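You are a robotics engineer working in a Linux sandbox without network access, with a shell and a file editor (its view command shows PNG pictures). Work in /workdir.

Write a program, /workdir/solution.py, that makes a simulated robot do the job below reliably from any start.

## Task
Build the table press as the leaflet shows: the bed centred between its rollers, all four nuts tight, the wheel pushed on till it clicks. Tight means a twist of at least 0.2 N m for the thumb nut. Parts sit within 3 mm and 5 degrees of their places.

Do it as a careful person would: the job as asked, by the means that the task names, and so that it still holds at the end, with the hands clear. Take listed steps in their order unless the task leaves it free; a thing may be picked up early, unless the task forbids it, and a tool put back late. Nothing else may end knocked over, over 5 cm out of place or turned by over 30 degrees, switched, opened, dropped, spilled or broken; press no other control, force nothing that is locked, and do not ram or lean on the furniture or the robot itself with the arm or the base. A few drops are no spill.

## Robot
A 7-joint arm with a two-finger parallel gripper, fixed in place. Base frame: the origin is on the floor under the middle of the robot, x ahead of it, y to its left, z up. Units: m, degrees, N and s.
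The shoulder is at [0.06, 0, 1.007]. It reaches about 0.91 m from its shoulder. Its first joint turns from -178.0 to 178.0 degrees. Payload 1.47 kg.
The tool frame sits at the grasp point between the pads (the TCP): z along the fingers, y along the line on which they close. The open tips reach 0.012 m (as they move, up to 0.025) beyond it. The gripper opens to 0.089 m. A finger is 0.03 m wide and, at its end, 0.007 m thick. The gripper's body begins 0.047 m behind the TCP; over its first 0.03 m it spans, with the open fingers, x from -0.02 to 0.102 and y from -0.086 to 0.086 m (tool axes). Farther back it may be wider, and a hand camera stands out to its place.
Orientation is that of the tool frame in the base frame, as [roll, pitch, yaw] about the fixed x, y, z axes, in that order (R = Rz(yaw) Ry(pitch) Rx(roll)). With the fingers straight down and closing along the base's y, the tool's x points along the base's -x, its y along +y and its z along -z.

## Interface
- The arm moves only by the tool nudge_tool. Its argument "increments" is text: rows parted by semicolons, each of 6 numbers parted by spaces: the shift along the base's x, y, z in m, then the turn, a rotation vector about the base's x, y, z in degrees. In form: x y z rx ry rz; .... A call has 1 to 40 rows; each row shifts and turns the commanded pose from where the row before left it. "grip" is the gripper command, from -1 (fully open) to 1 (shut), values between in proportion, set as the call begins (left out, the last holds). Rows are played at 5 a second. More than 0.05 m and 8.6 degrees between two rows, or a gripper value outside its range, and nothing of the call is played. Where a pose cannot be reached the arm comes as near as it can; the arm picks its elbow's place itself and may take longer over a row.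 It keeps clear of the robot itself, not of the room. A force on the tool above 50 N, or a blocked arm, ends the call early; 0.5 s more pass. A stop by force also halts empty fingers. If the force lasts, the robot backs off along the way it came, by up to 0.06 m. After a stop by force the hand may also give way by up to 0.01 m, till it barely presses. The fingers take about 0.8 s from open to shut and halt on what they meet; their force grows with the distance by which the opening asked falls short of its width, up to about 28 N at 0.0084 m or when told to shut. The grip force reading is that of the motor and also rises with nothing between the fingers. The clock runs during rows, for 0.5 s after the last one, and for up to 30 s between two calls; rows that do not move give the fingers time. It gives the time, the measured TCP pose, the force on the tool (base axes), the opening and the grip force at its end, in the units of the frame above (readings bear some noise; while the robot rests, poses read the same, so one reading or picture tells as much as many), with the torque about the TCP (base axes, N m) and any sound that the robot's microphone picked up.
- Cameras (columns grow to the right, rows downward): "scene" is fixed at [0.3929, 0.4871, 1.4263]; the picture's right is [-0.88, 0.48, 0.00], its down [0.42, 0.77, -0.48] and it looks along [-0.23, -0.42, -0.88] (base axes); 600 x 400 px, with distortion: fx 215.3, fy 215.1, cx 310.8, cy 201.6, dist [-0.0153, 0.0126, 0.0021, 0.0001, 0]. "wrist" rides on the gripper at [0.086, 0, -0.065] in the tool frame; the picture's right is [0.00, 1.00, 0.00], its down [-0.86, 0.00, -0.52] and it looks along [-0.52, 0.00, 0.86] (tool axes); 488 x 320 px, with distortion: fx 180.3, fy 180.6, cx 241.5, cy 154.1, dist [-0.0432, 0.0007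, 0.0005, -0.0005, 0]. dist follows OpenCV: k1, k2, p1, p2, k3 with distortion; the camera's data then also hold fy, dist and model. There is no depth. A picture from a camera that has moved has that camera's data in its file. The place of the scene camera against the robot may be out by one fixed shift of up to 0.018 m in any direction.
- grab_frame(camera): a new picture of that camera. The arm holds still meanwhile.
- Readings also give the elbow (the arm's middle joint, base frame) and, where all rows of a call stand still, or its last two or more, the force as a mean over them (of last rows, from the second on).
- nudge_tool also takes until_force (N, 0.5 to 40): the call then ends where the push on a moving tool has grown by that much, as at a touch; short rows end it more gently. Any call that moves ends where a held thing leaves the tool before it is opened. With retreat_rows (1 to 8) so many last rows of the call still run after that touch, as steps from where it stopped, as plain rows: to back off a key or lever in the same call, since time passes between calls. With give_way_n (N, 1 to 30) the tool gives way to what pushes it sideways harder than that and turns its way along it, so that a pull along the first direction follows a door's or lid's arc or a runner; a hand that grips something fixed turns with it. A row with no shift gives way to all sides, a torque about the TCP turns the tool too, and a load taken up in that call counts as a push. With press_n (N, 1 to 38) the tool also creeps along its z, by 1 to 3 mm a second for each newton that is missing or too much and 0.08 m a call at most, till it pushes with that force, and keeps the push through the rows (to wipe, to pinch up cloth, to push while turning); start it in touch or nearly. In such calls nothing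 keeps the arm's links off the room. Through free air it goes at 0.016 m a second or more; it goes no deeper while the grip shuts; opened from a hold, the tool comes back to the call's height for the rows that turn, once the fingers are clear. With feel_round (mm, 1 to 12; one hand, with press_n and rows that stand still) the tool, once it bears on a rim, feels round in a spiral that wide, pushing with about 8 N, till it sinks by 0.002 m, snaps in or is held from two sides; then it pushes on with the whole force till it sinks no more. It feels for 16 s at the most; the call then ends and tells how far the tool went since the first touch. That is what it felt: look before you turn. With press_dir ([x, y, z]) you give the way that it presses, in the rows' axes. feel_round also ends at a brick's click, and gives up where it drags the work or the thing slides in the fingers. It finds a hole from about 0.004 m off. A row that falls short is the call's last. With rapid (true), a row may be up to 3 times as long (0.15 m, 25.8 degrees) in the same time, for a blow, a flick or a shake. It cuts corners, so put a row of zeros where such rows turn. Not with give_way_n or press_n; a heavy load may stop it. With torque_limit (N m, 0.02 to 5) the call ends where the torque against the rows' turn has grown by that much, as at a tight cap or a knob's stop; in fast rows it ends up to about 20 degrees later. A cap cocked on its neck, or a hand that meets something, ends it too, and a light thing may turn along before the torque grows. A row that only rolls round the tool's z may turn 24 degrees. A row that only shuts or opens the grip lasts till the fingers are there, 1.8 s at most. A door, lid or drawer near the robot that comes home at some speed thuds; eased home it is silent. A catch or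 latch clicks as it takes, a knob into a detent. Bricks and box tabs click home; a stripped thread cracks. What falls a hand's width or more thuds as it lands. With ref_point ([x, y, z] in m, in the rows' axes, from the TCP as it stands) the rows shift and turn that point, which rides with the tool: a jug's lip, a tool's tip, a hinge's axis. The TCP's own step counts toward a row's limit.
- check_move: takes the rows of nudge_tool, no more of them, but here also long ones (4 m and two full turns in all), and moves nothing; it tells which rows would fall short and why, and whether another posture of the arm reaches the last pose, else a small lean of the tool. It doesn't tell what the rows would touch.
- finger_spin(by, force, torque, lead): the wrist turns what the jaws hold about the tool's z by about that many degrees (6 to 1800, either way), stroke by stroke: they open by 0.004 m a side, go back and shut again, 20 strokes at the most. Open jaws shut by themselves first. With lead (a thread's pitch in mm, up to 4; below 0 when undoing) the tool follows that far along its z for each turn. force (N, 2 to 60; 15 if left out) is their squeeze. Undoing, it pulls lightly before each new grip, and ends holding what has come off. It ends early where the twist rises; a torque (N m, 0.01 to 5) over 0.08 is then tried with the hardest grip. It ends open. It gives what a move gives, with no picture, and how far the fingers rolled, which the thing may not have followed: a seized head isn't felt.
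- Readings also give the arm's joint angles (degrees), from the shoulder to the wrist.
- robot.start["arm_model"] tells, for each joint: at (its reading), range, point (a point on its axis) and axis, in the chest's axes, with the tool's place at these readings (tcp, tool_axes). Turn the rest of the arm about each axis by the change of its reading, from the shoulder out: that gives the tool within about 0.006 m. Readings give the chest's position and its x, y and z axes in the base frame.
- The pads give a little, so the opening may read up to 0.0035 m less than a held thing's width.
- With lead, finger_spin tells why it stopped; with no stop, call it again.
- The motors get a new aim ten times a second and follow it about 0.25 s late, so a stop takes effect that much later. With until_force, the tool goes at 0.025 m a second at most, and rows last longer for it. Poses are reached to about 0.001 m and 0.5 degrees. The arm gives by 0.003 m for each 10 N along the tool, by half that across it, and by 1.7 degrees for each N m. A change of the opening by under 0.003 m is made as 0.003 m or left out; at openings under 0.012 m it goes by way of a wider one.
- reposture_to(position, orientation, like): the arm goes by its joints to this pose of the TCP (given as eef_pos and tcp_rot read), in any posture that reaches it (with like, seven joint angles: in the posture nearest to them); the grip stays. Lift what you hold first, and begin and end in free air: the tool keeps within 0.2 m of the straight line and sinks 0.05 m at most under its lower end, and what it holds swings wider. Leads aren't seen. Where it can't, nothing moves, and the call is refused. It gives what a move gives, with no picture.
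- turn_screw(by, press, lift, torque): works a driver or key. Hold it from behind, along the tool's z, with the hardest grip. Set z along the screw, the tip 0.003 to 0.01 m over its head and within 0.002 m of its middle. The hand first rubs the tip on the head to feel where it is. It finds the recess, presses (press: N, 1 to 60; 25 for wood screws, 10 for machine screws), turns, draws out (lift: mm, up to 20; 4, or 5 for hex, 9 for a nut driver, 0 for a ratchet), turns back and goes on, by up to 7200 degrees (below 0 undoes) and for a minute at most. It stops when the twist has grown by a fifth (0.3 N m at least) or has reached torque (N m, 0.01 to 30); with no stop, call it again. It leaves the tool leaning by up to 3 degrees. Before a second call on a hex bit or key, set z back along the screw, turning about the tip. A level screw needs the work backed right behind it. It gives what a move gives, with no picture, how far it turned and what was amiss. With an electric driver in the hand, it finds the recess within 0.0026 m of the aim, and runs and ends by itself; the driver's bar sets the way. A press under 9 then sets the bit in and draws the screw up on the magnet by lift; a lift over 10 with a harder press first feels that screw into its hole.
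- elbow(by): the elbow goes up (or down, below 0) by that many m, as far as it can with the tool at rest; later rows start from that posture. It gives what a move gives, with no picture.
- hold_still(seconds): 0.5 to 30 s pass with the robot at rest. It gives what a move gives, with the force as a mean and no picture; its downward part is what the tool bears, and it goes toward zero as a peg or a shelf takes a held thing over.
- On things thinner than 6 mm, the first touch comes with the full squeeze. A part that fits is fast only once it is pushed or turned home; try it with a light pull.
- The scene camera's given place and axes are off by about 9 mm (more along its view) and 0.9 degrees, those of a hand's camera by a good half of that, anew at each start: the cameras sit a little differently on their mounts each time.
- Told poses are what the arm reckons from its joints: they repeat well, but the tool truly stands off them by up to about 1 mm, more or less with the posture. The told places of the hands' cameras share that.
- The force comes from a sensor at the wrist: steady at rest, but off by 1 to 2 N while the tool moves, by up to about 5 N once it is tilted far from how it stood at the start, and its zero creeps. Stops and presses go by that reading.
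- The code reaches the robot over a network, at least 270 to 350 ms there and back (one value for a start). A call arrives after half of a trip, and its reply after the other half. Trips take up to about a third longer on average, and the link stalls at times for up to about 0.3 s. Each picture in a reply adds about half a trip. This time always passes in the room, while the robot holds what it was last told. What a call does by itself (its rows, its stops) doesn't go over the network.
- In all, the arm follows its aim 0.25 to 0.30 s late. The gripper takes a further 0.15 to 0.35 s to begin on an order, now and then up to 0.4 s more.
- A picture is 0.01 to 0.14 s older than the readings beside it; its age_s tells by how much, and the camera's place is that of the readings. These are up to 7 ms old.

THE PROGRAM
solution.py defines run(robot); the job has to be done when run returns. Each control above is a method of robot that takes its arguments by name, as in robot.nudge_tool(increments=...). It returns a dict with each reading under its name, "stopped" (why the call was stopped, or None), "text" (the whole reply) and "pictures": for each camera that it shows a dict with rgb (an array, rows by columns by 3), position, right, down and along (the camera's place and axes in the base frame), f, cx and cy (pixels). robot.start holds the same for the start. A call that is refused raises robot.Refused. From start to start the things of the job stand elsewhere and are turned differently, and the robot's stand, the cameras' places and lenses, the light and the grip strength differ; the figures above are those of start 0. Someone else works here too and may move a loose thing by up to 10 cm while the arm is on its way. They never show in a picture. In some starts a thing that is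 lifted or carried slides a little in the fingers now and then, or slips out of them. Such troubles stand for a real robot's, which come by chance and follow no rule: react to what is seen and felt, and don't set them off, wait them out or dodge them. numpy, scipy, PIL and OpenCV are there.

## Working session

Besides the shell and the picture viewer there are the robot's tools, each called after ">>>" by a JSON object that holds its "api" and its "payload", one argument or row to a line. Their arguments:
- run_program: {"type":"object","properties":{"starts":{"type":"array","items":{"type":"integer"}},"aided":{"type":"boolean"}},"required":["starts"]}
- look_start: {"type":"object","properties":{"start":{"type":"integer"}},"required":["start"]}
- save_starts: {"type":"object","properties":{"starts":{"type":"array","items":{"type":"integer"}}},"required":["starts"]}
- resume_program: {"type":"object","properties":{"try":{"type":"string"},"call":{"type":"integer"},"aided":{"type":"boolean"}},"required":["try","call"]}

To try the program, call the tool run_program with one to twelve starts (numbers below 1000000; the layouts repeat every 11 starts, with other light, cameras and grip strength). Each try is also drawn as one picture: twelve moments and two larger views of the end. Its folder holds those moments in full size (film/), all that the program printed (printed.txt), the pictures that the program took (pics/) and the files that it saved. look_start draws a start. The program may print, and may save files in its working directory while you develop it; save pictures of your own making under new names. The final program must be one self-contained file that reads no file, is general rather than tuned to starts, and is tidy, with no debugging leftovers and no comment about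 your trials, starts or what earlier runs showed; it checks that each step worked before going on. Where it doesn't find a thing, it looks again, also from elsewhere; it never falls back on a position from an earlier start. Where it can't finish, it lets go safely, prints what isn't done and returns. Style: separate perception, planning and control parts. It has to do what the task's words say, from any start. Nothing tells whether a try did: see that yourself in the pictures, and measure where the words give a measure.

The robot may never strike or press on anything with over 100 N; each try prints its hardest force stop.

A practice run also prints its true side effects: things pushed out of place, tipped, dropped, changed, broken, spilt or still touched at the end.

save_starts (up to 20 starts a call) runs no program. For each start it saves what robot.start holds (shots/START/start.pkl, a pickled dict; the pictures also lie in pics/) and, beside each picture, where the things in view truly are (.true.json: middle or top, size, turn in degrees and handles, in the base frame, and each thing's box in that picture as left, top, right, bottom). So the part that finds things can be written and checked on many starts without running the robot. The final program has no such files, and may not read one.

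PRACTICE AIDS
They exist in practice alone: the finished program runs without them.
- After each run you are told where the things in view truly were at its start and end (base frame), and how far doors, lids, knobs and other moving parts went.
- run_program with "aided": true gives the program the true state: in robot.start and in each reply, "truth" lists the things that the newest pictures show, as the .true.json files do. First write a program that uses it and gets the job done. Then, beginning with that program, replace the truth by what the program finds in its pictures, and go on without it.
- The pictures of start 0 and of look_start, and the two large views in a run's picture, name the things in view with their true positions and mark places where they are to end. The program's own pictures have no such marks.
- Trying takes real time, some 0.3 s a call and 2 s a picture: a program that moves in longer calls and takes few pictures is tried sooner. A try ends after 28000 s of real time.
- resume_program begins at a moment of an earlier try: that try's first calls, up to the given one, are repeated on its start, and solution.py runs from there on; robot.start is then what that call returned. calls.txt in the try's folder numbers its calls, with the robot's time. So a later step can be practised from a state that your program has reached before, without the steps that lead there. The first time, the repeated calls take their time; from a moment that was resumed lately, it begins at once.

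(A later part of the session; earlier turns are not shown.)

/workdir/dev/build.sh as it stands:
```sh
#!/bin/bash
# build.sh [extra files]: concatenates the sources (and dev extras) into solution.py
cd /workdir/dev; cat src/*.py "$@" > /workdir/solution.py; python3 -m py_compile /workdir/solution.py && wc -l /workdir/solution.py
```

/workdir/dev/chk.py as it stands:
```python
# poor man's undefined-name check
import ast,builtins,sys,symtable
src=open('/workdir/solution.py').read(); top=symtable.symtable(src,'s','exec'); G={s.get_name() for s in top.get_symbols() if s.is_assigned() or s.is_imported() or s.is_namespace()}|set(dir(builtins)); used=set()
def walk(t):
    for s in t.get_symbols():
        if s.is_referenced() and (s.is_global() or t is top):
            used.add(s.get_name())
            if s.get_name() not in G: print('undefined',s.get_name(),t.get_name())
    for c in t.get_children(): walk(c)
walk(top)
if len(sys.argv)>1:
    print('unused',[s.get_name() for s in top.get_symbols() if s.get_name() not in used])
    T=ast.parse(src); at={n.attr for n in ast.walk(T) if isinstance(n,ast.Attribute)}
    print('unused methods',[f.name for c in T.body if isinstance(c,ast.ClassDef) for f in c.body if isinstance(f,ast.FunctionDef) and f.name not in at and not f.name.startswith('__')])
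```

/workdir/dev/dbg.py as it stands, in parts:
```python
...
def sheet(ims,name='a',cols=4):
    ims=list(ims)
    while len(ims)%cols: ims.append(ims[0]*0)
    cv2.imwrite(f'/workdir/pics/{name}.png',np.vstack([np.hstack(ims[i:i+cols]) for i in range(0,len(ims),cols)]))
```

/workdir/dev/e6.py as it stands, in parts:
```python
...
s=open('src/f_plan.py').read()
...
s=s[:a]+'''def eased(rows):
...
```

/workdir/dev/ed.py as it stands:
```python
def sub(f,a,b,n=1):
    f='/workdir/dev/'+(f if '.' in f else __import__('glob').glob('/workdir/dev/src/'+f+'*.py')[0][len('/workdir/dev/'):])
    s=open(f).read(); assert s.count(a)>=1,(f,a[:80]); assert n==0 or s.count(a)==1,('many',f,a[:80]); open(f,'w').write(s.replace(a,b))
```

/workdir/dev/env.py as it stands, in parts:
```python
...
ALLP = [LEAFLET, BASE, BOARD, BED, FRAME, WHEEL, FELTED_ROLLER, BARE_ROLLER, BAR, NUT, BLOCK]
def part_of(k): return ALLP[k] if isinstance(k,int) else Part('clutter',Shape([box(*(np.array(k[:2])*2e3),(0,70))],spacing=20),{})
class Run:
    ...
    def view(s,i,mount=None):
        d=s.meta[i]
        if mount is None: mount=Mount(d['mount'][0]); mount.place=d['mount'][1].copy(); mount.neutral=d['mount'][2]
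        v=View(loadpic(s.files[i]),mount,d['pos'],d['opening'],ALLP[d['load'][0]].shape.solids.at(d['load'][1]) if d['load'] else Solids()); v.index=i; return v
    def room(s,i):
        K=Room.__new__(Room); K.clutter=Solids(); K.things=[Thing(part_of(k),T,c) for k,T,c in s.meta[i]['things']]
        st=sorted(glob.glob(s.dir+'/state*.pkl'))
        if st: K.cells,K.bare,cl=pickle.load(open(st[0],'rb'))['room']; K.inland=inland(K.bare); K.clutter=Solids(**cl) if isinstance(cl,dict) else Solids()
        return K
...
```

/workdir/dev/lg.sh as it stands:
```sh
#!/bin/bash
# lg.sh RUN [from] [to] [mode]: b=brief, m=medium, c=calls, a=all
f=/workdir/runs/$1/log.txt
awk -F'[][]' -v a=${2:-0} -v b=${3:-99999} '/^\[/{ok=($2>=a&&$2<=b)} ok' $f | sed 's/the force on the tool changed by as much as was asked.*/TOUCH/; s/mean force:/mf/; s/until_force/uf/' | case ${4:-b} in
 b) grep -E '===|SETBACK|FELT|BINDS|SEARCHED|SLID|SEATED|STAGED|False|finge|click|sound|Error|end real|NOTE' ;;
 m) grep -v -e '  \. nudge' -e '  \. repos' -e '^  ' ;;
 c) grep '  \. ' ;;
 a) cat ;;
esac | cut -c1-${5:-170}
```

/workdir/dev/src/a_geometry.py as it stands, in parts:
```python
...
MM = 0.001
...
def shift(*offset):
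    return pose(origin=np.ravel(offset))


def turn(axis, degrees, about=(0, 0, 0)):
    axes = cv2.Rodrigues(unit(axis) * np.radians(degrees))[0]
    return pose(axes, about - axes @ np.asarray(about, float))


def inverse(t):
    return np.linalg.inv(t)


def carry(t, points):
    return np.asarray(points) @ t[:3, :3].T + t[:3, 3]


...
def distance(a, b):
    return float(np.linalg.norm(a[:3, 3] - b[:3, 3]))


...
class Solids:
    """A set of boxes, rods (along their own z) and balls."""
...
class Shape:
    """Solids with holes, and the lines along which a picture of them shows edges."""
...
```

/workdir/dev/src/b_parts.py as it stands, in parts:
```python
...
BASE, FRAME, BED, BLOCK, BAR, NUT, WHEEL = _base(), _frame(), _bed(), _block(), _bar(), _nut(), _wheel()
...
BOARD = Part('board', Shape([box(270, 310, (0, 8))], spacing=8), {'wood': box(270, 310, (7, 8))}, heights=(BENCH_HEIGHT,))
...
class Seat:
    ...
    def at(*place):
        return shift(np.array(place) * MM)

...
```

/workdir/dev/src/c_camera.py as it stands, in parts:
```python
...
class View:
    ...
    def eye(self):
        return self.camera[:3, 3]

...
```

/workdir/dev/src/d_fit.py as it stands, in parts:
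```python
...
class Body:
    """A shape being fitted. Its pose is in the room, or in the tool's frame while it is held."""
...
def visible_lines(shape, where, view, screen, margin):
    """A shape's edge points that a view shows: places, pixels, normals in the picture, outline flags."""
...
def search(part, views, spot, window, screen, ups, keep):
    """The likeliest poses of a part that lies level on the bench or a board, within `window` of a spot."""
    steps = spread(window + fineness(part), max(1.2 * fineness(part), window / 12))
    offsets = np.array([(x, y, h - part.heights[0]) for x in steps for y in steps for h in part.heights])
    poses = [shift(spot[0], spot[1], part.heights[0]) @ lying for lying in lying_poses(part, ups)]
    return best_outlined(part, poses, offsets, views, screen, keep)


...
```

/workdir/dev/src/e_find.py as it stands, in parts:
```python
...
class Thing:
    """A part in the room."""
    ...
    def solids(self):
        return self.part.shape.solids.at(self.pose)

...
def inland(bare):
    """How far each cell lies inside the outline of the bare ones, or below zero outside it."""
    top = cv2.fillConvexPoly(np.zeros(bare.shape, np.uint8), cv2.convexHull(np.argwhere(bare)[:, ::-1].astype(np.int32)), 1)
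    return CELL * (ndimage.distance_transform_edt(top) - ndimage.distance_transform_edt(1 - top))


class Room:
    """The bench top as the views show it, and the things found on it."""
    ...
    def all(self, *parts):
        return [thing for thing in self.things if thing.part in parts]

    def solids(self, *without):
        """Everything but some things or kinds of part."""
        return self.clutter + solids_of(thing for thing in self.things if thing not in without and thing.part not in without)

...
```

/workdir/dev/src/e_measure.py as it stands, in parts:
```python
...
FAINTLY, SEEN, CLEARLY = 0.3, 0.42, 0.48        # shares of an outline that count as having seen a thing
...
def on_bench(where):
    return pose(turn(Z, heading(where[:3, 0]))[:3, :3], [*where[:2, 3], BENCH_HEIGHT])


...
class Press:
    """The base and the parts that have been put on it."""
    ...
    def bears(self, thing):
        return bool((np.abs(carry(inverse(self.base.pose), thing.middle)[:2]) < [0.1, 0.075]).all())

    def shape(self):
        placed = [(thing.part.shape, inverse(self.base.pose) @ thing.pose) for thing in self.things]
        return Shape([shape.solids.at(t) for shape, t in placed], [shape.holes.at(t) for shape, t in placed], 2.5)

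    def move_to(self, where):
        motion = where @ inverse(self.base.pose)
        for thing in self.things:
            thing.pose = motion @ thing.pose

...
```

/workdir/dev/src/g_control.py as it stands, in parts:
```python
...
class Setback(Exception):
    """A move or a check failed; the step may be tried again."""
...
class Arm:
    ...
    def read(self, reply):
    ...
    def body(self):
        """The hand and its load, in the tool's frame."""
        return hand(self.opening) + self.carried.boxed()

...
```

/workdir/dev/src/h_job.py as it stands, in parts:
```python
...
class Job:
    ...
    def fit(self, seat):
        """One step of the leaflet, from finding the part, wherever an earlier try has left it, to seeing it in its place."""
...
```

View /workdir/pics/a.png

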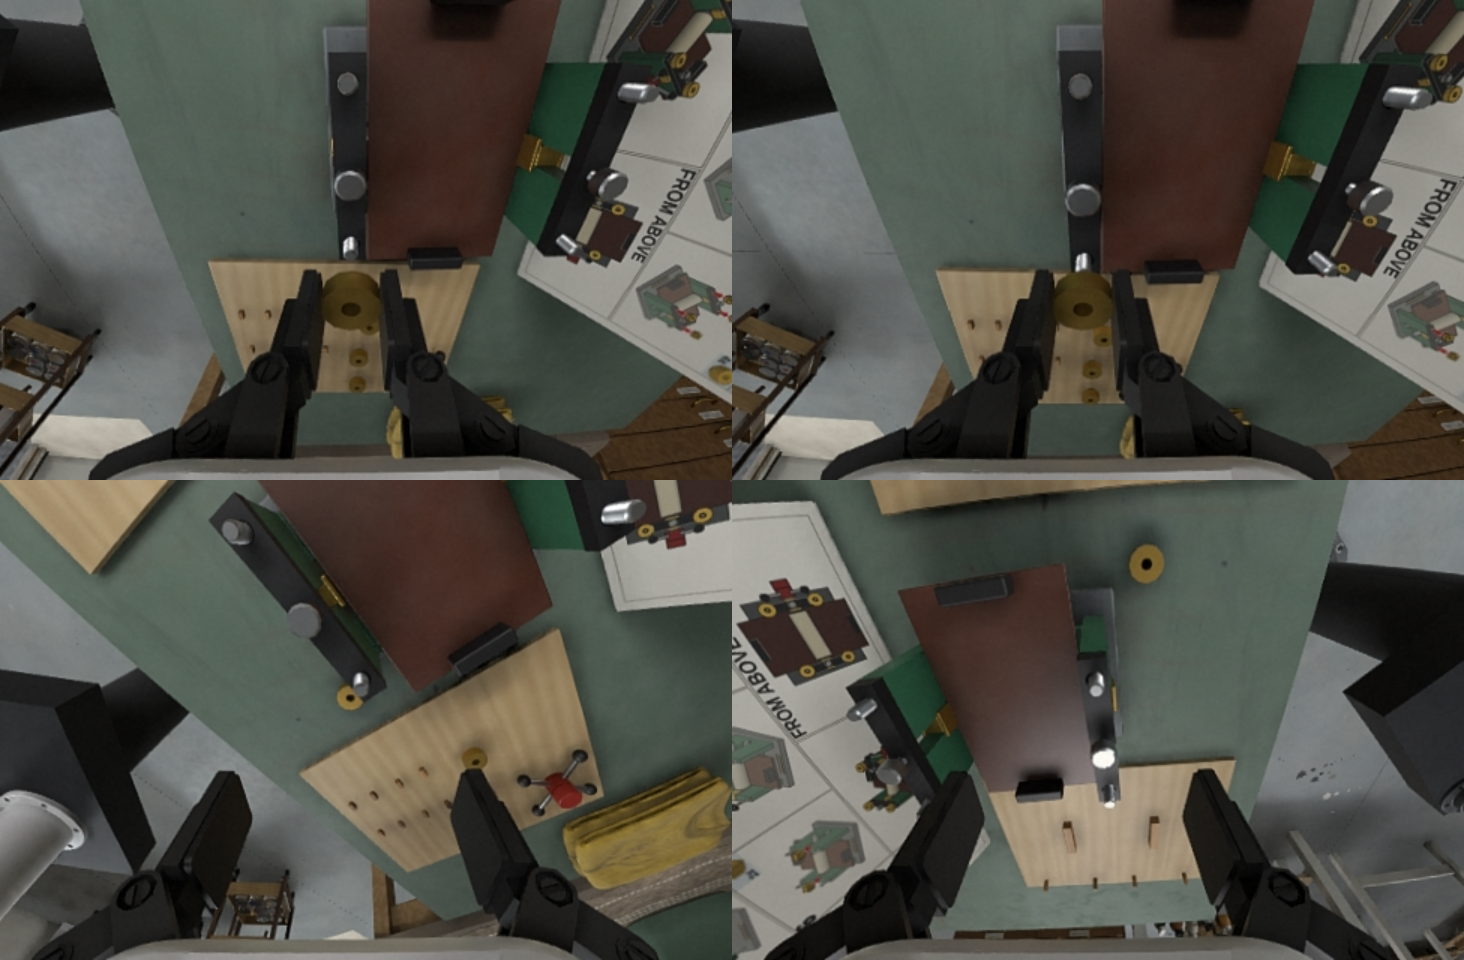

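```bash
cd /workdir/dev; python3 - <<'E'
import re,glob
import numpy as np
for f in sorted(glob.glob('/workdir/runs/0[12]*/log.txt')):
    L=open(f).read().split('\n'); out=[]
    for i,l in enumerate(L):
        if 'slid in' in l and 'thumb nut' in l:
            v=re.search(r'\[([-\d. e]+)\] ang ([\d.]+)',l); x=np.array(v[1].split(),float)
            pos=lambda s: np.array(re.search(r't\d+ \[([^\]]*)\]',s)[1].split(),float)
            if 'False' in l: out.append('F%.1f'%x[2]); continue
            nx=next(m for m in L[i:] if '. finge' in m); pv=[m for m in L[:i] if '. nudge' in m][-1]
            d=pos(nx)-pos(pv); felt='f' if 'FELT' in ''.join(L[i-6:i]) else ''
            out.append('%s%.1f%s(%.1f,%.0f)%s'%(felt,x[2],'t' if 'stopped' in pv else 'n',np.hypot(*d[:2]),d[2],' LOST' if 'w0.0' in nx else ''))
    if out: print(f.split('/')[3].replace('start',''),' '.join(out))
E
```

```text
017_0 12.6t(0.5,-4)
022_25 10.4n(0.9,-3) 10.7n(0.8,-3) 10.2n(0.6,-4) 9.4n(0.3,-2)
022_28 10.3n(0.7,-4) 10.8n(0.7,-4) 9.7n(0.4,-3) 9.8t(1.1,-4)
022_32 9.7n(0.4,-5) 9.9n(0.9,-5) 8.7t(0.7,-4) 9.6n(0.4,-4)
023_0 10.1n(0.3,-3) 10.5n(0.4,-3) 12.0t(0.4,-1)
023_1 14.3t(0.6,-2)
023_24 12.8t(0.8,-1) 10.6n(0.1,-2) 9.0n(0.7,-2) 9.0t(1.1,-2)
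023_3 9.6n(0.5,-2) 12.8t(0.3,-1) 13.7t(1.1,-2) LOST
023_5 9.5n(0.4,-2) 10.8n(1.3,-1) 10.2t(0.7,-1)
023_6 9.8n(1.0,-2) 10.0n(0.5,-2) 10.3n(0.8,-2) 9.7n(0.3,-1)
024_10 10.6n(0.5,-3) 9.3n(0.7,-1) 10.3n(0.3,-2) 11.8t(0.6,-2)
024_2 10.0n(1.1,-3) 10.4n(0.8,-2) 9.8n(0.3,-0) 10.5n(0.4,-2)
024_22 10.2n(0.6,-3) 10.1n(1.0,-3) 12.4t(1.5,-0) 9.3n(0.4,-3)
024_23 f10.0n(0.2,-2) 11.3t(0.6,-2) 14.3t(2.0,-1) 14.1t(1.4,-4) LOST f10.4n(0.5,-2)
024_25 9.3t(0.1,-2) 13.0t(0.6,-2) 9.2t(0.6,-2) 13.2t(1.1,0)
024_28 10.0n(0.8,-3) 10.2n(0.9,-1) 10.6n(0.3,-2) 9.4n(1.1,-2)
024_8 13.2t(9.5,1) LOST 10.2n(0.4,-1) 14.3t(0.3,-3) LOST 9.0t(0.7,-1) 9.5n(1.7,0) 9.6n(0.6,-3)
024_9 10.6n(0.6,-1) 10.2n(0.7,-2) 12.7t(0.5,-0) f10.6n(0.4,-3)
```

```bash
cd /workdir/dev; python3 - <<'E'
from ed import sub
sub('h_',"down_to = {NUT: seat.entry - 1 * MM, WHEEL: 3 * MM}","down_to = {NUT: seat.entry - 4 * MM, WHEEL: 3 * MM}")
sub('g_',"""        return 'torque' in (self.stopped or '')""","""        if self.opening < 3 * MM:
            raise Setback('the nut has come off its stud')
        return 'torque' in (self.stopped or '')""")
E
./lg.sh 024_start9 615 670 m 150 | sed -E 's/ +/ /g' | grep -v -e follow -e refine; echo; ./lg.sh 024_start28 1318 1336 m 150| sed -E 's/ +/ /g'; grep -c 'press has been moved' ../runs/02[234]*/log.txt | grep -v ':0'
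```

```text
[620] SETBACK the bearing block is not to be seen on its seat
[621] SETBACK 4 tries in a row have failed
[621] NOTE GAVE UP 5 bearing block
[621] === seat 6 bearing block real 1925s cpu 377s
[629] recognise bearing block True v197,198,199,200 score 0.43 at [492.07 479.68 779.73] up [-0.01 -0.02 -1. ] moved [ -2.91 -3.27 -55.51] TRUE d[2 
[629] plan bearing block STAGED None 26.1s
[629] SETBACK no grasp suits the bearing block
[643] recognise bearing block True v203,204,205,206 score 0.46 at [494.36 482.47 786.69] up [-0.02 -0.03 -1. ] moved [2.28 2.79 6.96] TRUE d[ 0 0 -5
[643] plan bearing block STAGED cost 15.0 w22 tip [23. 0. 21.] lean 6/67 16.7s
[646] SETBACK no clear way for the hand
[664] recognise bearing block True v209,210,211,212 score 0.45 at [494.27 482.75 782.15] up [-0.01 0.02 1. ] moved [-0.08 0.28 -4.54] TRUE d[ 0 -1
[664] plan bearing block STAGED cost 24.1 w22 tip [-23. 0. 1.] lean 8/8 19.2s
[667] SETBACK no clear way for the hand

[1319] still_there v365 [-0.14 -0.12 -0.2 -0.03 -0.01 -0.13]
[1325] held v366 sup 0.69 n 127 d [-0.36 -0.08 -0.22] [-0.17 0.3 -0.09]
[1325] carry 86
[1329] held v367 sup 0.55 n 126 d [-0.23 0.13 -0.77] [ 0.03 -1.08 0.07]
[1329] follow v367 False [0. 0. 0. 0. 0. 0.] z 740.2
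[1329] SETBACK the press has been moved
[1331] held v368 sup 0.62 n 127 d [-0.29 0.06 -0.72] [ 0.16 -0.82 0.03]
[1331] carry 86
[1333] SETBACK the star wheel slipped out of the fingers
../runs/023_start0/log.txt:1
../runs/023_start24/log.txt:2
../runs/023_start3/log.txt:1
../runs/023_start4/log.txt:3
../runs/023_start7/log.txt:1
../runs/024_start28/log.txt:1
```

```bash
cd /workdir/dev; cat > t39.py <<'E'
from env import *
import re
np.set_printoptions(precision=1)
# support of single-view follows
for d in sorted(glob.glob('/workdir/runs/02[24]*'))+sorted(glob.glob('/workdir/runs/019*')):
    if not os.path.exists(d+'/views.pkl'): continue
    R=Run(os.path.basename(d)); out=[]
    for kind,ix,items in R.events:
        if kind=='follow' and len(ix)==1 and R.meta[ix[0]]['load'] and ALLP[R.meta[ix[0]]['load'][0]] is WHEEL:
            i=ix[0]; v=R.view(i); K=R.room(i) if glob.glob(d+'/state*') else None
            th=[Thing(part_of(k),T,c) for k,T,c in R.meta[i]['things']]
            K=Room.__new__(Room); K.clutter=Solids(); K.things=th
            P=Press(K.all(BASE)[0]); W=K.all(WHEEL)[0]
            P.fitted={k:t for k,t in enumerate(th) if t.part.holds and t is not W and P.bears(t)}
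            b=Body(P.shape(),on_bench(P.base.pose),(4,4,.7,.2,.2,2)); fit([b],[v],K.solids(*P.things,BOARD))
            ax=carry(inverse(P.base.pose)@b.pose,[.085,0,.076])-[.085,0,.076]
            out.append('v%d %.2f/%d %s'%(i,b.support,b.count,ax*1e3))
    if out: print(os.path.basename(d),' | '.join(out[:4]))
E
python3 t39.py;  python3 - <<'E'
from env import *
R=Run('024_start28'); ims=[]
for n,i in (('024_start28',367),('024_start2',390)):
    R=Run(n); e=[e for e in R.events if e[0]=='follow' and e[1]==[i]][0]; v=R.view(i)
    im=cv2.resize(cv2.imread(R.files[i]),None,fx=1.55,fy=1.55); im=(255*(im/255)**.6).astype(np.uint8)
    S=Shape([ALLP[k].shape.solids.at(T) for k,T in e[2]])
    for p in visible_lines(S,np.eye(4),v,v.load,2)[1]: cv2.circle(im,tuple((p*1.55).astype(int).tolist()),1,(255,0,255),-1)
    ims.append(im)
sheet(ims,cols=2)
E
```

```text
022_start25 v143 0.58/381 [-1.2  1.2  0.3] | v144 0.58/383 [0.6 0.4 0.1]
022_start32 v144 0.43/497 [ 0.  -0.4 -0.2] | v145 0.48/499 [ 1.3 -0.2 -0.2]
024_start10 v413 0.52/457 [-0.4 -0.3  0.6] | v414 0.52/493 [ 0.3 -0.  -0.3]
024_start2 v390 0.48/467 [ 1.6 -0.9  0. ] | v391 0.55/476 [0.2 0.1 0.4] | v392 0.55/464 [ 0.9  0.3 -0.3] | v393 0.48/485 [-0.6 -0.6  0.2]
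024_start22 v378 0.55/420 [ 0.2 -0.9 -0.7] | v379 0.48/409 [-2.1  0.   0.3]
024_start23 v472 0.61/583 [1.3 0.  0.2] | v473 0.60/593 [-0.1 -0.3 -0.1]
024_start28 v367 0.42/395 [ 0.6  0.5 -0.3] | v391 0.43/395 [-0.2  0.7 -0.1] | v392 0.45/388 [0.  0.1 0.1]
019_start3 v120 0.51/358 [-0.4  0.8  0.4] | v121 0.54/350 [ 0.1 -0.2  0.3]
019_start4 v103 0.52/336 [ 0.3 -0.1  1.2] | v104 0.53/333 [0.6 0.5 0. ]
019_start5 v130 0.59/347 [ 2.3 -0.7  0.1] | v131 0.60/346 [0.1 0.3 0.1]
019_start7 v113 0.48/405 [0.2 0.8 0.1] | v114 0.46/410 [ 0.1  0.  -0.1]
019_start8 v125 0.56/348 [-0.1  0.1  0.5] | v126 0.57/355 [-0.1  0.2  0.1]
019_start9 v103 0.57/344 [ 2.  -0.1 -0.2] | v104 0.56/339 [0.2 0.2 0.1]
```

View /workdir/pics/a.png

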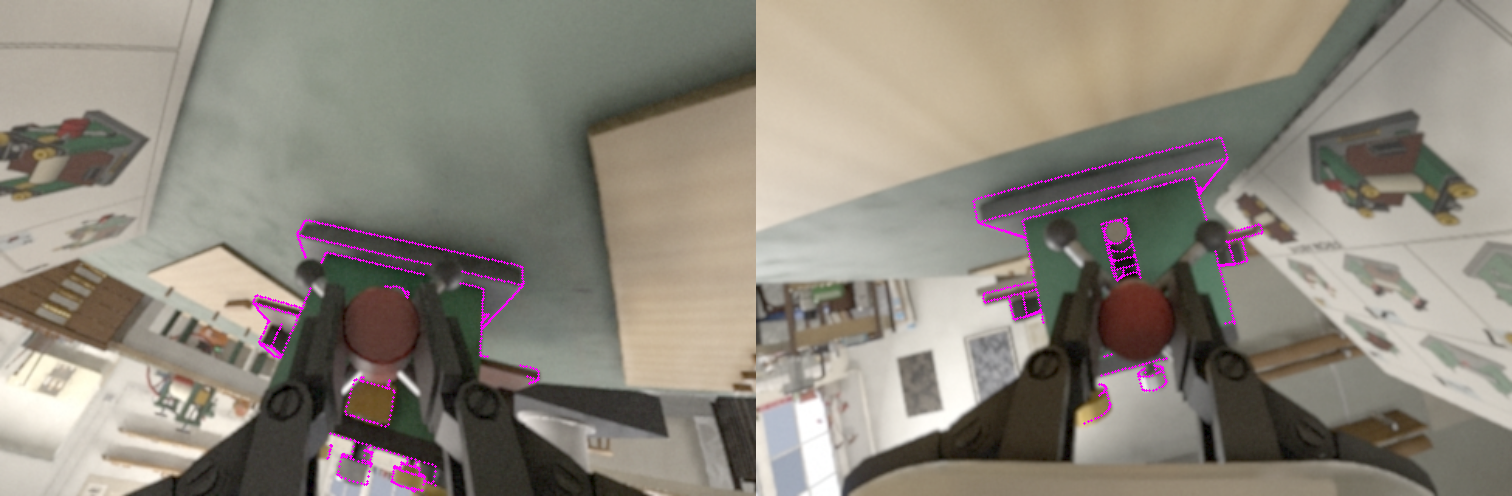

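```bash
cd /workdir/dev; cat > t39.py <<'E'
from env import *
np.set_printoptions(precision=2)
rng=np.random.default_rng(0); good=collections.defaultdict(list); bad=collections.defaultdict(list)
for d in sorted(glob.glob('/workdir/runs/02[24]*')):
    if not os.path.exists(d+'/views.pkl'): continue
    R=Run(os.path.basename(d))
    for kind,ix,items in R.events:
        if kind!='follow': continue
        i=ix[0]; ld=R.meta[i]['load']; name=ALLP[ld[0]].name if ld else 'two views'
        if rng.random()>(1 if name=='star wheel' else 0.2): continue
        V=[R.view(k) for k in ix]
        th=[Thing(part_of(k),T,c) for k,T,c in R.meta[i]['things']]; ps=[Thing(ALLP[k],T) for k,T in items]
        K=Room.__new__(Room); K.clutter=Solids(); K.things=[t for t in th if not any(t.part is p.part and distance(t.pose,p.pose)<0.01 for p in ps)]
        P=Press(ps[0]); P.fitted=dict(enumerate(ps[1:])); S=P.shape(); scr=K.solids(BOARD)
        b=Body(S,on_bench(P.base.pose),(4,4,.7,.2,.2,2)); fit([b],V,scr); good[name].append(b.support)
        for _ in range(2):
            a=rng.uniform(0,6.3); r=rng.uniform(.008,.04)
            w=Body(S,shift(r*np.cos(a),r*np.sin(a),0)@on_bench(b.pose)@turn(Z,rng.normal()*4),(4,4,.7,.2,.2,2)); fit([w],V,scr)
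            if distance(w.pose,b.pose)>0.004: bad[name].append(w.support)
for n in good: print(n,len(good[n]),'good',np.percentile(good[n],[0,5,25,50]),'bad',np.percentile(bad[n],[50,75,95,100]))
E
time python3 t39.py
```

```text
side frame 12 good [0.59 0.6  0.62 0.65] bad [0.17 0.25 0.34 0.39]
two views 75 good [0.51 0.54 0.61 0.67] bad [0.12 0.18 0.24 0.31]
bare roller 6 good [0.57 0.59 0.65 0.68] bad [0.13 0.18 0.21 0.21]
bed 1 good [0.67 0.67 0.67 0.67] bad [0.13 0.14 0.15 0.15]
bearing block 6 good [0.56 0.59 0.66 0.7 ] bad [0.11 0.18 0.26 0.31]
bridge bar 10 good [0.55 0.57 0.66 0.67] bad [0.13 0.18 0.22 0.22]
thumb nut 23 good [0.54 0.56 0.62 0.67] bad [0.11 0.15 0.24 0.3 ]
star wheel 23 good [0.42 0.43 0.48 0.49] bad [0.2  0.24 0.33 0.46]
felted roller 1 good [0.65 0.65 0.65 0.65] bad [0.1  0.1  0.11 0.11]
real	0m43.625s
user	0m42.261s
sys	0m0.323s
```

```bash
cd /workdir/dev; python3 - <<'E'
from ed import sub
sub('e_m',"""        if body.support > SEEN:
            self.move_to(body.pose)
        return body.support > SEEN
""","""        seen = body.support > (FAINTLY + SEEN) / 2
        if seen:
            self.move_to(body.pose)
        return seen
""")
sub('f_',"brink = np.maximum(0.05 + radius / 2 - room.inland[::3, ::3], 0)","brink = np.maximum(0.07 + 0.7 * radius - room.inland[::3, ::3], 0)")
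sub('f_',"risk = 1 + 2 * tall + 100 * brink + 40 * remote","risk = 1 + 2 * tall + 70 * brink + 40 * remote")
E
for r in ../runs/02[234]*; do echo -n "$(basename $r | sed s/start//):$(( $(grep -c 'slipped out' $r/log.txt) - $(grep -c 'NOTE DROP' $r/log.txt) ))/$(grep -c SLID $r/log.txt) "; done; echo; echo '{}' > cfg.json; ./build.sh hooks.py; python3 chk.py | tail -5
```

```text
022_22:1/0 022_23:1/1 022_24:0/0 022_25:0/1 022_28:1/2 022_32:0/0 023_0:3/0 023_1:1/2 023_24:2/1 023_3:5/2 023_4:2/0 023_5:0/0 023_6:0/0 023_7:0/1 024_10:0/0 024_2:-2/2 024_22:0/2 024_23:1/2 024_25:-1/2 024_28:0/1 024_8:0/0 024_9:1/0 
2659 /workdir/solution.py
```

>>> {"api": "run_program", "payload": {
  "starts": [11,12,13,14,15,16,17,18]
}}

```text
start 11: the program ran to its end; ended at 2414 s after 568 calls; force stops 0; side effects: none; picture: runs/025_start11/film.png
truly, at the start (base frame, m): press base middle [0.414, 0.412, 0.805], turned -10.0 degrees; side frame middle [-0.025, 0.656, 0.785], turned 106.0 degrees; side frame middle [0.191, 0.697, 0.793], turned 138.0 degrees; bare roller middle [0.467, 0.104, 0.764], turned 46.0 degrees; felted roller middle [0.523, 0.147, 0.764], turned 46.0 degrees; press bed middle [0.211, 0.566, 0.772], turned -45.0 degrees; bearing block middle [0.39, 0.186, 0.759], turned 180.0 degrees; bridge bar middle [0.042, 0.528, 0.761], turned 25.0 degrees; bearing block middle [0.684, 0.336, 0.751], turned 110.0 degrees; bridge bar middle [0.335, 0.549, 0.761], turned -45.0 degrees; thumb nut middle [0.603, 0.278, 0.755], turned -44.0 degrees; thumb nut middle [0.551, 0.225, 0.755], turned -44.0 degrees; thumb nut middle [0.592, 0.167, 0.755], turned -44.0 degrees; thumb nut middle [0.642, 0.118, 0.755], turned -44.0 degrees;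 star wheel middle [0.676, 0.203, 0.765], turned -44.0 degrees; roller board middle [0.562, 0.172, 0.747], turned -44.0 degrees
truly, at the end (base frame, m): press base middle [0.414, 0.412, 0.805], turned -10.0 degrees; side frame middle [0.474, 0.402, 0.801], turned 170.0 degrees; side frame middle [0.355, 0.422, 0.801], turned -10.0 degrees; felted roller middle [0.424, 0.41, 0.816], turned -100.0 degrees; press bed middle [0.415, 0.411, 0.806], turned 170.0 degrees; bearing block middle [0.349, 0.423, 0.834], turned 170.0 degrees; bridge bar middle [0.479, 0.4, 0.859], turned -9.0 degrees; bearing block middle [0.479, 0.401, 0.834], turned 170.0 degrees; bridge bar middle [0.349, 0.423, 0.859], turned -11.0 degrees; thumb nut middle [0.472, 0.359, 0.863], turned -50.0 degrees; thumb nut middle [0.486, 0.442, 0.863], turned -87.0 degrees; thumb nut middle [0.356, 0.465, 0.863], turned -4.0 degrees; thumb nut middle [0.342, 0.382, 0.863], turned -21.0 degrees; star wheel middle [0.51, 0.395, 0.816], turned 80.0 degrees; roller board middle [0.562, 0.172, 0.747], turned -44.0 degrees
BUILT

start 12: the program ran to its end; ended at 3139 s after 870 calls; force stops 0; side effects: none; picture: runs/025_start12/film.png
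truly, at the start (base frame, m): press base middle [0.382, 0.274, 0.805], turned -133.0 degrees; side frame middle [-0.022, 0.542, 0.785], turned -59.0 degrees; side frame middle [0.182, 0.764, 0.785], turned 34.0 degrees; bare roller middle [0.489, 0.041, 0.764], turned 45.0 degrees; felted roller middle [0.546, 0.083, 0.764], turned 45.0 degrees; press bed middle [0.211, 0.496, 0.772], turned -45.0 degrees; bearing block middle [0.374, 0.084, 0.752], turned 31.0 degrees; bridge bar middle [0.093, 0.377, 0.758], turned -123.0 degrees; bearing block middle [0.692, 0.237, 0.752], turned 66.0 degrees; bridge bar middle [0.354, 0.454, 0.759], turned 154.0 degrees; thumb nut middle [0.625, 0.191, 0.755], turned -168.0 degrees; thumb nut middle [0.59, 0.155, 0.755], turned 62.0 degrees; thumb nut middle [0.615, 0.103, 0.755], turned -45.0 degrees; thumb nut middle [0.665, 0.054, 0.755], turned -45.0 degrees; star wheel middle [0.699, 0.138, 0.765], turned -45.0 degrees; press leaflet middle [0.529, 0.588, 0.873], turned -43.0 degrees
truly, at the end (base frame, m): press base middle [0.382, 0.274, 0.805], turned -133.0 degrees; side frame middle [0.423, 0.318, 0.801], turned -132.0 degrees; side frame middle [0.34, 0.229, 0.801], turned 47.0 degrees; felted roller middle [0.376, 0.267, 0.816], turned -43.0 degrees; press bed middle [0.381, 0.273, 0.806], turned -132.0 degrees; bearing block middle [0.427, 0.323, 0.834], turned -132.0 degrees; bridge bar middle [0.337, 0.224, 0.859], turned 47.0 degrees; bearing block middle [0.337, 0.225, 0.834], turned 47.0 degrees; bridge bar middle [0.426, 0.322, 0.859], turned 48.0 degrees; thumb nut middle [0.306, 0.254, 0.863], turned -40.0 degrees; thumb nut middle [0.368, 0.197, 0.863], turned 17.0 degrees; thumb nut middle [0.457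, 0.294, 0.863], turned 81.0 degrees; thumb nut middle [0.395, 0.351, 0.863], turned -86.0 degrees; star wheel middle [0.316, 0.203, 0.816], turned 137.0 degrees; roller board middle [0.585, 0.108, 0.747], turned -45.0 degrees; press leaflet middle [0.529, 0.588, 0.873], turned -43.0 degrees
Setback: the star wheel does not go on to its seat.
Setback: the star wheel slipped out of the fingers.
BUILT

start 13: the program ran to its end; ended at 3205 s after 774 calls; force stops 0; side effects: none; picture: runs/025_start13/film.png
truly, at the start (base frame, m): press base middle [0.517, 0.425, 0.805], turned 131.0 degrees; side frame middle [0.211, 0.81, 0.785], turned 88.0 degrees; side frame middle [0.083, 0.706, 0.785], turned -164.0 degrees; bare roller middle [0.56, 0.112, 0.764], turned 45.0 degrees; felted roller middle [0.616, 0.154, 0.764], turned 45.0 degrees; press bed middle [0.282, 0.566, 0.772], turned -45.0 degrees; bearing block middle [0.63, 0.375, 0.751], turned -137.0 degrees; bridge bar middle [0.191, 0.428, 0.759], turned -115.0 degrees; bearing block middle [0.798, 0.448, 0.751], turned -42.0 degrees; bridge bar middle [0.413, 0.53, 0.761], turned 160.0 degrees; thumb nut middle [0.698, 0.285, 0.755], turned -45.0 degrees; thumb nut middle [0.645, 0.232, 0.755], turned -45.0 degrees; thumb nut middle [0.676, 0.16, 0.755], turned 129.0 degrees; thumb nut middle [0.735, 0.125, 0.755], turned -45.0 degrees; star wheel middle [0.77, 0.209, 0.765], turned -45.0 degrees; roller board middle [0.655, 0.179, 0.747], turned -45.0 degrees
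truly, at the end (base frame, m): press base middle [0.517, 0.425, 0.805], turned 131.0 degrees; side frame middle [0.557, 0.38, 0.801], turned 131.0 degrees; side frame middle [0.477, 0.471, 0.801], turned -49.0 degrees; felted roller middle [0.511, 0.432, 0.816], turned -139.0 degrees; press bed middle [0.516, 0.424, 0.806], turned -49.0 degrees; bearing block middle [0.561, 0.375, 0.834], turned 131.0 degrees; bridge bar middle [0.474, 0.474, 0.859], turned 131.0 degrees; bearing block middle [0.474, 0.474, 0.834], turned 131.0 degrees; bridge bar middle [0.56, 0.374, 0.859], turned 131.0 degrees; thumb nut middle [0.442, 0.447, 0.863], turned 48.0 degrees; thumb nut middle [0.505, 0.502, 0.863], turned -76.0 degrees; thumb nut middle [0.528, 0.347, 0.863], turned 90.0 degrees; thumb nut middle [0.592, 0.402, 0.863], turned -92.0 degrees; star wheel middle [0.453, 0.498, 0.816], turned 41.0 degrees; roller board middle [0.655, 0.179, 0.747], turned -45.0 degrees
Setback: the bearing block slipped out of the fingers.
Setback: the bridge bar slipped out of the fingers.
Setback: the thumb nut slipped out of the fingers.
BUILT

start 14: the program ran to its end; ended at 2744 s after 654 calls; force stops 0; side effects: none; picture: runs/025_start14/film.png
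truly, at the start (base frame, m): press base middle [0.495, 0.33, 0.805], turned 47.0 degrees; side frame middle [0.157, 0.702, 0.785], turned -58.0 degrees; side frame middle [0.31, 0.682, 0.792], turned -69.0 degrees; bare roller middle [0.56, 0.041, 0.764], turned 45.0 degrees; felted roller middle [0.616, 0.083, 0.764], turned 45.0 degrees; press bed middle [0.267, 0.482, 0.772], turned -47.0 degrees; bearing block middle [0.593, 0.253, 0.751], turned 135.0 degrees; bridge bar middle [0.321, 0.327, 0.748], turned -44.0 degrees; bearing block middle [0.76, 0.279, 0.751], turned -118.0 degrees; bridge bar middle [0.419, 0.483, 0.761], turned 135.0 degrees; thumb nut middle [0.685, 0.217, 0.755], turned 50.0 degrees; thumb nut middle [0.645, 0.161, 0.755], turned -45.0 degrees; thumb nut middle [0.686, 0.103, 0.755], turned -45.0 degrees; thumb nut middle [0.735, 0.054, 0.755], turned -45.0 degrees; star wheel middle [0.77, 0.138, 0.765], turned -45.0 degrees
truly, at the end (base frame, m): press base middle [0.463, 0.306, 0.805], turned 73.0 degrees; side frame middle [0.481, 0.364, 0.801], turned -107.0 degrees; side frame middle [0.445, 0.249, 0.801], turned 73.0 degrees; bare roller middle [0.463, 0.307, 0.778], turned -17.0 degrees; felted roller middle [0.466, 0.316, 0.816], turned -17.0 degrees; press bed middle [0.464, 0.307, 0.806], turned -107.0 degrees; bearing block middle [0.444, 0.243, 0.834], turned 73.0 degrees; bridge bar middle [0.483, 0.369, 0.859], turned -108.0 degrees; bearing block middle [0.483, 0.369, 0.834], turned -107.0 degrees; bridge bar middle [0.444, 0.243, 0.859], turned 73.0 degrees; thumb nut middle [0.522, 0.357, 0.863], turned 77.0 degrees; thumb nut middle [0.442, 0.382, 0.863], turned -48.0 degrees; thumb nut middle [0.403, 0.256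, 0.863], turned -25.0 degrees; thumb nut middle [0.483, 0.231, 0.863], turned -16.0 degrees; star wheel middle [0.491, 0.399, 0.816], turned -17.0 degrees; frame board middle [0.259, 0.49, 0.753], turned -47.0 degrees
Setback: the fingers met something beside the bridge bar.
Setback: no grasp suits the bridge bar.
BUILT

start 15: the program ran to its end; ended at 3178 s after 792 calls; force stops 0; side effects: none; picture: runs/025_start15/film.png
truly, at the start (base frame, m): press base middle [0.47, 0.348, 0.805], turned -122.0 degrees; side frame middle [0.029, 0.584, 0.785], turned -11.0 degrees; side frame middle [0.073, 0.696, 0.785], turned 47.0 degrees; bare roller middle [0.524, 0.076, 0.764], turned 45.0 degrees; felted roller middle [0.581, 0.119, 0.764], turned 45.0 degrees; press bed middle [0.247, 0.531, 0.772], turned -45.0 degrees; bearing block middle [0.582, 0.271, 0.759], turned -131.0 degrees; bridge bar middle [0.264, 0.407, 0.761], turned -45.0 degrees; bearing block middle [0.824, 0.332, 0.751], turned 110.0 degrees; bridge bar middle [0.391, 0.486, 0.758], turned 120.0 degrees; thumb nut middle [0.663, 0.25, 0.755], turned -45.0 degrees; thumb nut middle [0.609, 0.197, 0.755], turned -45.0 degrees; thumb nut middle [0.651, 0.139, 0.755], turned -45.0 degrees; thumb nut middle [0.7, 0.089, 0.755], turned -45.0 degrees; star wheel middle [0.735, 0.173, 0.765], turned -45.0 degrees; roller board middle [0.62, 0.144, 0.747], turned -45.0 degrees
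truly, at the end (base frame, m): press base middle [0.47, 0.348, 0.805], turned -122.0 degrees; side frame middle [0.503, 0.399, 0.801], turned -122.0 degrees; side frame middle [0.439, 0.297, 0.801], turned 58.0 degrees; felted roller middle [0.466, 0.34, 0.816], turned -32.0 degrees; press bed middle [0.473, 0.348, 0.806], turned -121.0 degrees; bearing block middle [0.507, 0.404, 0.834], turned -122.0 degrees; bridge bar middle [0.434, 0.292, 0.859], turned -122.0 degrees; bearing block middle [0.436, 0.292, 0.834], turned -122.0 degrees; bridge bar middle [0.505, 0.404, 0.859], turned 57.0 degrees; thumb nut middle [0.4, 0.314, 0.863], turned 72.0 degrees; thumb nut middle [0.471, 0.27, 0.863], turned -47.0 degrees; thumb nut middle [0.541, 0.381, 0.863], turned 9.0 degrees; thumb nut middle [0.47, 0.426, 0.863], turned -60.0 degrees; star wheel middle [0.419, 0.266, 0.816], turned 148.0 degrees; roller board middle [0.62, 0.144, 0.747], turned -45.0 degrees; frame board middle [0.238, 0.54, 0.753], turned -45.0 degrees
Setback: the press is not to be found.
Setback: the bearing block slipped out of the fingers.
Setback: the thumb nut slipped out of the fingers.
BUILT

start 16: the program ran to its end; ended at 2634 s after 660 calls; force stops 0; side effects: none; picture: runs/025_start16/film.png
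truly, at the start (base frame, m): press base middle [0.454, 0.394, 0.805], turned -142.0 degrees; side frame middle [0.037, 0.673, 0.789], turned -176.0 degrees; side frame middle [0.217, 0.778, 0.791], turned 115.0 degrees; bare roller middle [0.489, 0.112, 0.764], turned 45.0 degrees; felted roller middle [0.546, 0.154, 0.764], turned 45.0 degrees; press bed middle [0.194, 0.564, 0.772], turned -44.0 degrees; bearing block middle [0.639, 0.046, 0.759], turned 128.0 degrees; bridge bar middle [0.214, 0.441, 0.761], turned -44.0 degrees; bearing block middle [0.731, 0.366, 0.751], turned -137.0 degrees; bridge bar middle [0.34, 0.532, 0.76], turned 6.0 degrees; thumb nut middle [0.621, 0.267, 0.755], turned 75.0 degrees; thumb nut middle [0.574, 0.232, 0.755], turned -45.0 degrees; thumb nut middle [0.615, 0.174, 0.755], turned -45.0 degrees; thumb nut middle [0.665, 0.125, 0.755], turned -45.0 degrees; star wheel middle [0.699, 0.209, 0.765], turned -45.0 degrees
truly, at the end (base frame, m): press base middle [0.454, 0.394, 0.805], turned -142.0 degrees; side frame middle [0.406, 0.356, 0.801], turned 38.0 degrees; side frame middle [0.501, 0.432, 0.801], turned -142.0 degrees; felted roller middle [0.447, 0.389, 0.816], turned -52.0 degrees; press bed middle [0.454, 0.394, 0.806], turned -141.0 degrees; bearing block middle [0.402, 0.353, 0.834], turned -142.0 degrees; bridge bar middle [0.401, 0.354, 0.859], turned 38.0 degrees; bearing block middle [0.506, 0.435, 0.834], turned 38.0 degrees; bridge bar middle [0.506, 0.435, 0.859], turned 38.0 degrees; thumb nut middle [0.376, 0.386, 0.863], turned 85.0 degrees; thumb nut middle [0.428, 0.32, 0.863], turned 20.0 degrees; thumb nut middle [0.532, 0.402, 0.863], turned -5.0 degrees; thumb nut middle [0.48, 0.468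, 0.863], turned 64.0 degrees; star wheel middle [0.378, 0.335, 0.816], turned -52.0 degrees; roller board middle [0.585, 0.179, 0.747], turned -45.0 degrees
Setback: the star wheel slipped out of the fingers.
BUILT

start 17: the program ran to its end; ended at 3172 s after 788 calls; force stops 0; side effects: none; picture: runs/025_start17/film.png
truly, at the start (base frame, m): press base middle [0.376, 0.379, 0.805], turned 9.0 degrees; side frame middle [0.039, 0.698, 0.785], turned -37.0 degrees; side frame middle [0.163, 0.767, 0.79], turned 7.0 degrees; bare roller middle [0.454, 0.076, 0.764], turned 45.0 degrees; felted roller middle [0.51, 0.119, 0.764], turned 45.0 degrees; press bed middle [0.176, 0.531, 0.772], turned -45.0 degrees; bearing block middle [0.484, 0.287, 0.752], turned 102.0 degrees; bridge bar middle [0.146, 0.343, 0.761], turned -31.0 degrees; bearing block middle [0.655, 0.335, 0.751], turned -96.0 degrees; bridge bar middle [0.3, 0.513, 0.761], turned -45.0 degrees; thumb nut middle [0.592, 0.25, 0.755], turned -45.0 degrees; thumb nut middle [0.531, 0.203, 0.755], turned 42.0 degrees; thumb nut middle [0.58, 0.139, 0.755], turned -45.0 degrees; thumb nut middle [0.629, 0.089, 0.755], turned -45.0 degrees; star wheel middle [0.655, 0.178, 0.765], turned 69.0 degrees; frame board middle [0.167, 0.539, 0.753], turned -45.0 degrees
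truly, at the end (base frame, m): press base middle [0.375, 0.38, 0.805], turned 8.0 degrees; side frame middle [0.436, 0.389, 0.801], turned -172.0 degrees; side frame middle [0.315, 0.371, 0.801], turned 9.0 degrees; felted roller middle [0.384, 0.382, 0.816], turned -82.0 degrees; press bed middle [0.377, 0.379, 0.806], turned -172.0 degrees; bearing block middle [0.31, 0.37, 0.834], turned -171.0 degrees; bridge bar middle [0.442, 0.389, 0.859], turned 8.0 degrees; bearing block middle [0.441, 0.39, 0.834], turned 8.0 degrees; bridge bar middle [0.311, 0.37, 0.859], turned 8.0 degrees; thumb nut middle [0.316, 0.329, 0.863], turned -5.0 degrees; thumb nut middle [0.435, 0.431, 0.863], turned 112.0 degrees; thumb nut middle [0.447, 0.347, 0.863], turned 154.0 degrees; thumb nut middle [0.304, 0.412, 0.863], turned -10.0 degrees; star wheel middle [0.471, 0.394, 0.816], turned -80.0 degrees; roller board middle [0.549, 0.144, 0.747], turned -45.0 degrees; press leaflet middle [0.538, 0.583, 0.873], turned -44.0 degrees
Setback: the side frame is off its seat.
Setback: the thumb nut has slid in the fingers.
Setback: the thumb nut has slid in the fingers.
Setback: the thumb nut has slid in the fingers.
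BUILT

start 18: the program ran to its end; ended at 2706 s after 672 calls; force stops 0; side effects: none; picture: runs/025_start18/film.png
truly, at the start (base frame, m): press base middle [0.372, 0.358, 0.805], turned 41.0 degrees; side frame middle [-0.052, 0.589, 0.785], turned -101.0 degrees; side frame middle [0.131, 0.833, 0.785], turned 124.0 degrees; bare roller middle [0.437, 0.082, 0.764], turned 44.0 degrees; felted roller middle [0.495, 0.124, 0.764], turned 44.0 degrees; press bed middle [0.176, 0.531, 0.772], turned -45.0 degrees; bearing block middle [0.52, 0.25, 0.759], turned -3.0 degrees; bridge bar middle [0.142, 0.315, 0.748], turned -126.0 degrees; bearing block middle [0.709, 0.357, 0.751], turned -56.0 degrees; bridge bar middle [0.329, 0.528, 0.761], turned 120.0 degrees; thumb nut middle [0.578, 0.253, 0.755], turned -46.0 degrees; thumb nut middle [0.527, 0.177, 0.755], turned 56.0 degrees; thumb nut middle [0.582, 0.132, 0.755], turned 43.0 degrees; thumb nut middle [0.613, 0.092, 0.755], turned -46.0 degrees; star wheel middle [0.649, 0.176, 0.765], turned -46.0 degrees
truly, at the end (base frame, m): press base middle [0.347, 0.327, 0.805], turned 15.0 degrees; side frame middle [0.288, 0.31, 0.801], turned 15.0 degrees; side frame middle [0.405, 0.343, 0.801], turned -165.0 degrees; felted roller middle [0.355, 0.329, 0.816], turned 106.0 degrees; press bed middle [0.346, 0.327, 0.806], turned -165.0 degrees; bearing block middle [0.282, 0.309, 0.834], turned 15.0 degrees; bridge bar middle [0.284, 0.31, 0.859], turned 15.0 degrees; bearing block middle [0.409, 0.344, 0.834], turned -165.0 degrees; bridge bar middle [0.41, 0.344, 0.859], turned -165.0 degrees; thumb nut middle [0.421, 0.304, 0.863], turned -15.0 degrees; thumb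 nut middle [0.399, 0.385, 0.863], turned 31.0 degrees; thumb nut middle [0.272, 0.35, 0.863], turned 133.0 degrees; thumb nut middle [0.294, 0.269, 0.863], turned 41.0 degrees; star wheel middle [0.439, 0.352, 0.816], turned 106.0 degrees; roller board middle [0.534, 0.148, 0.747], turned -46.0 degrees; press leaflet middle [0.526, 0.572, 0.873], turned -44.0 degrees
BUILT
```

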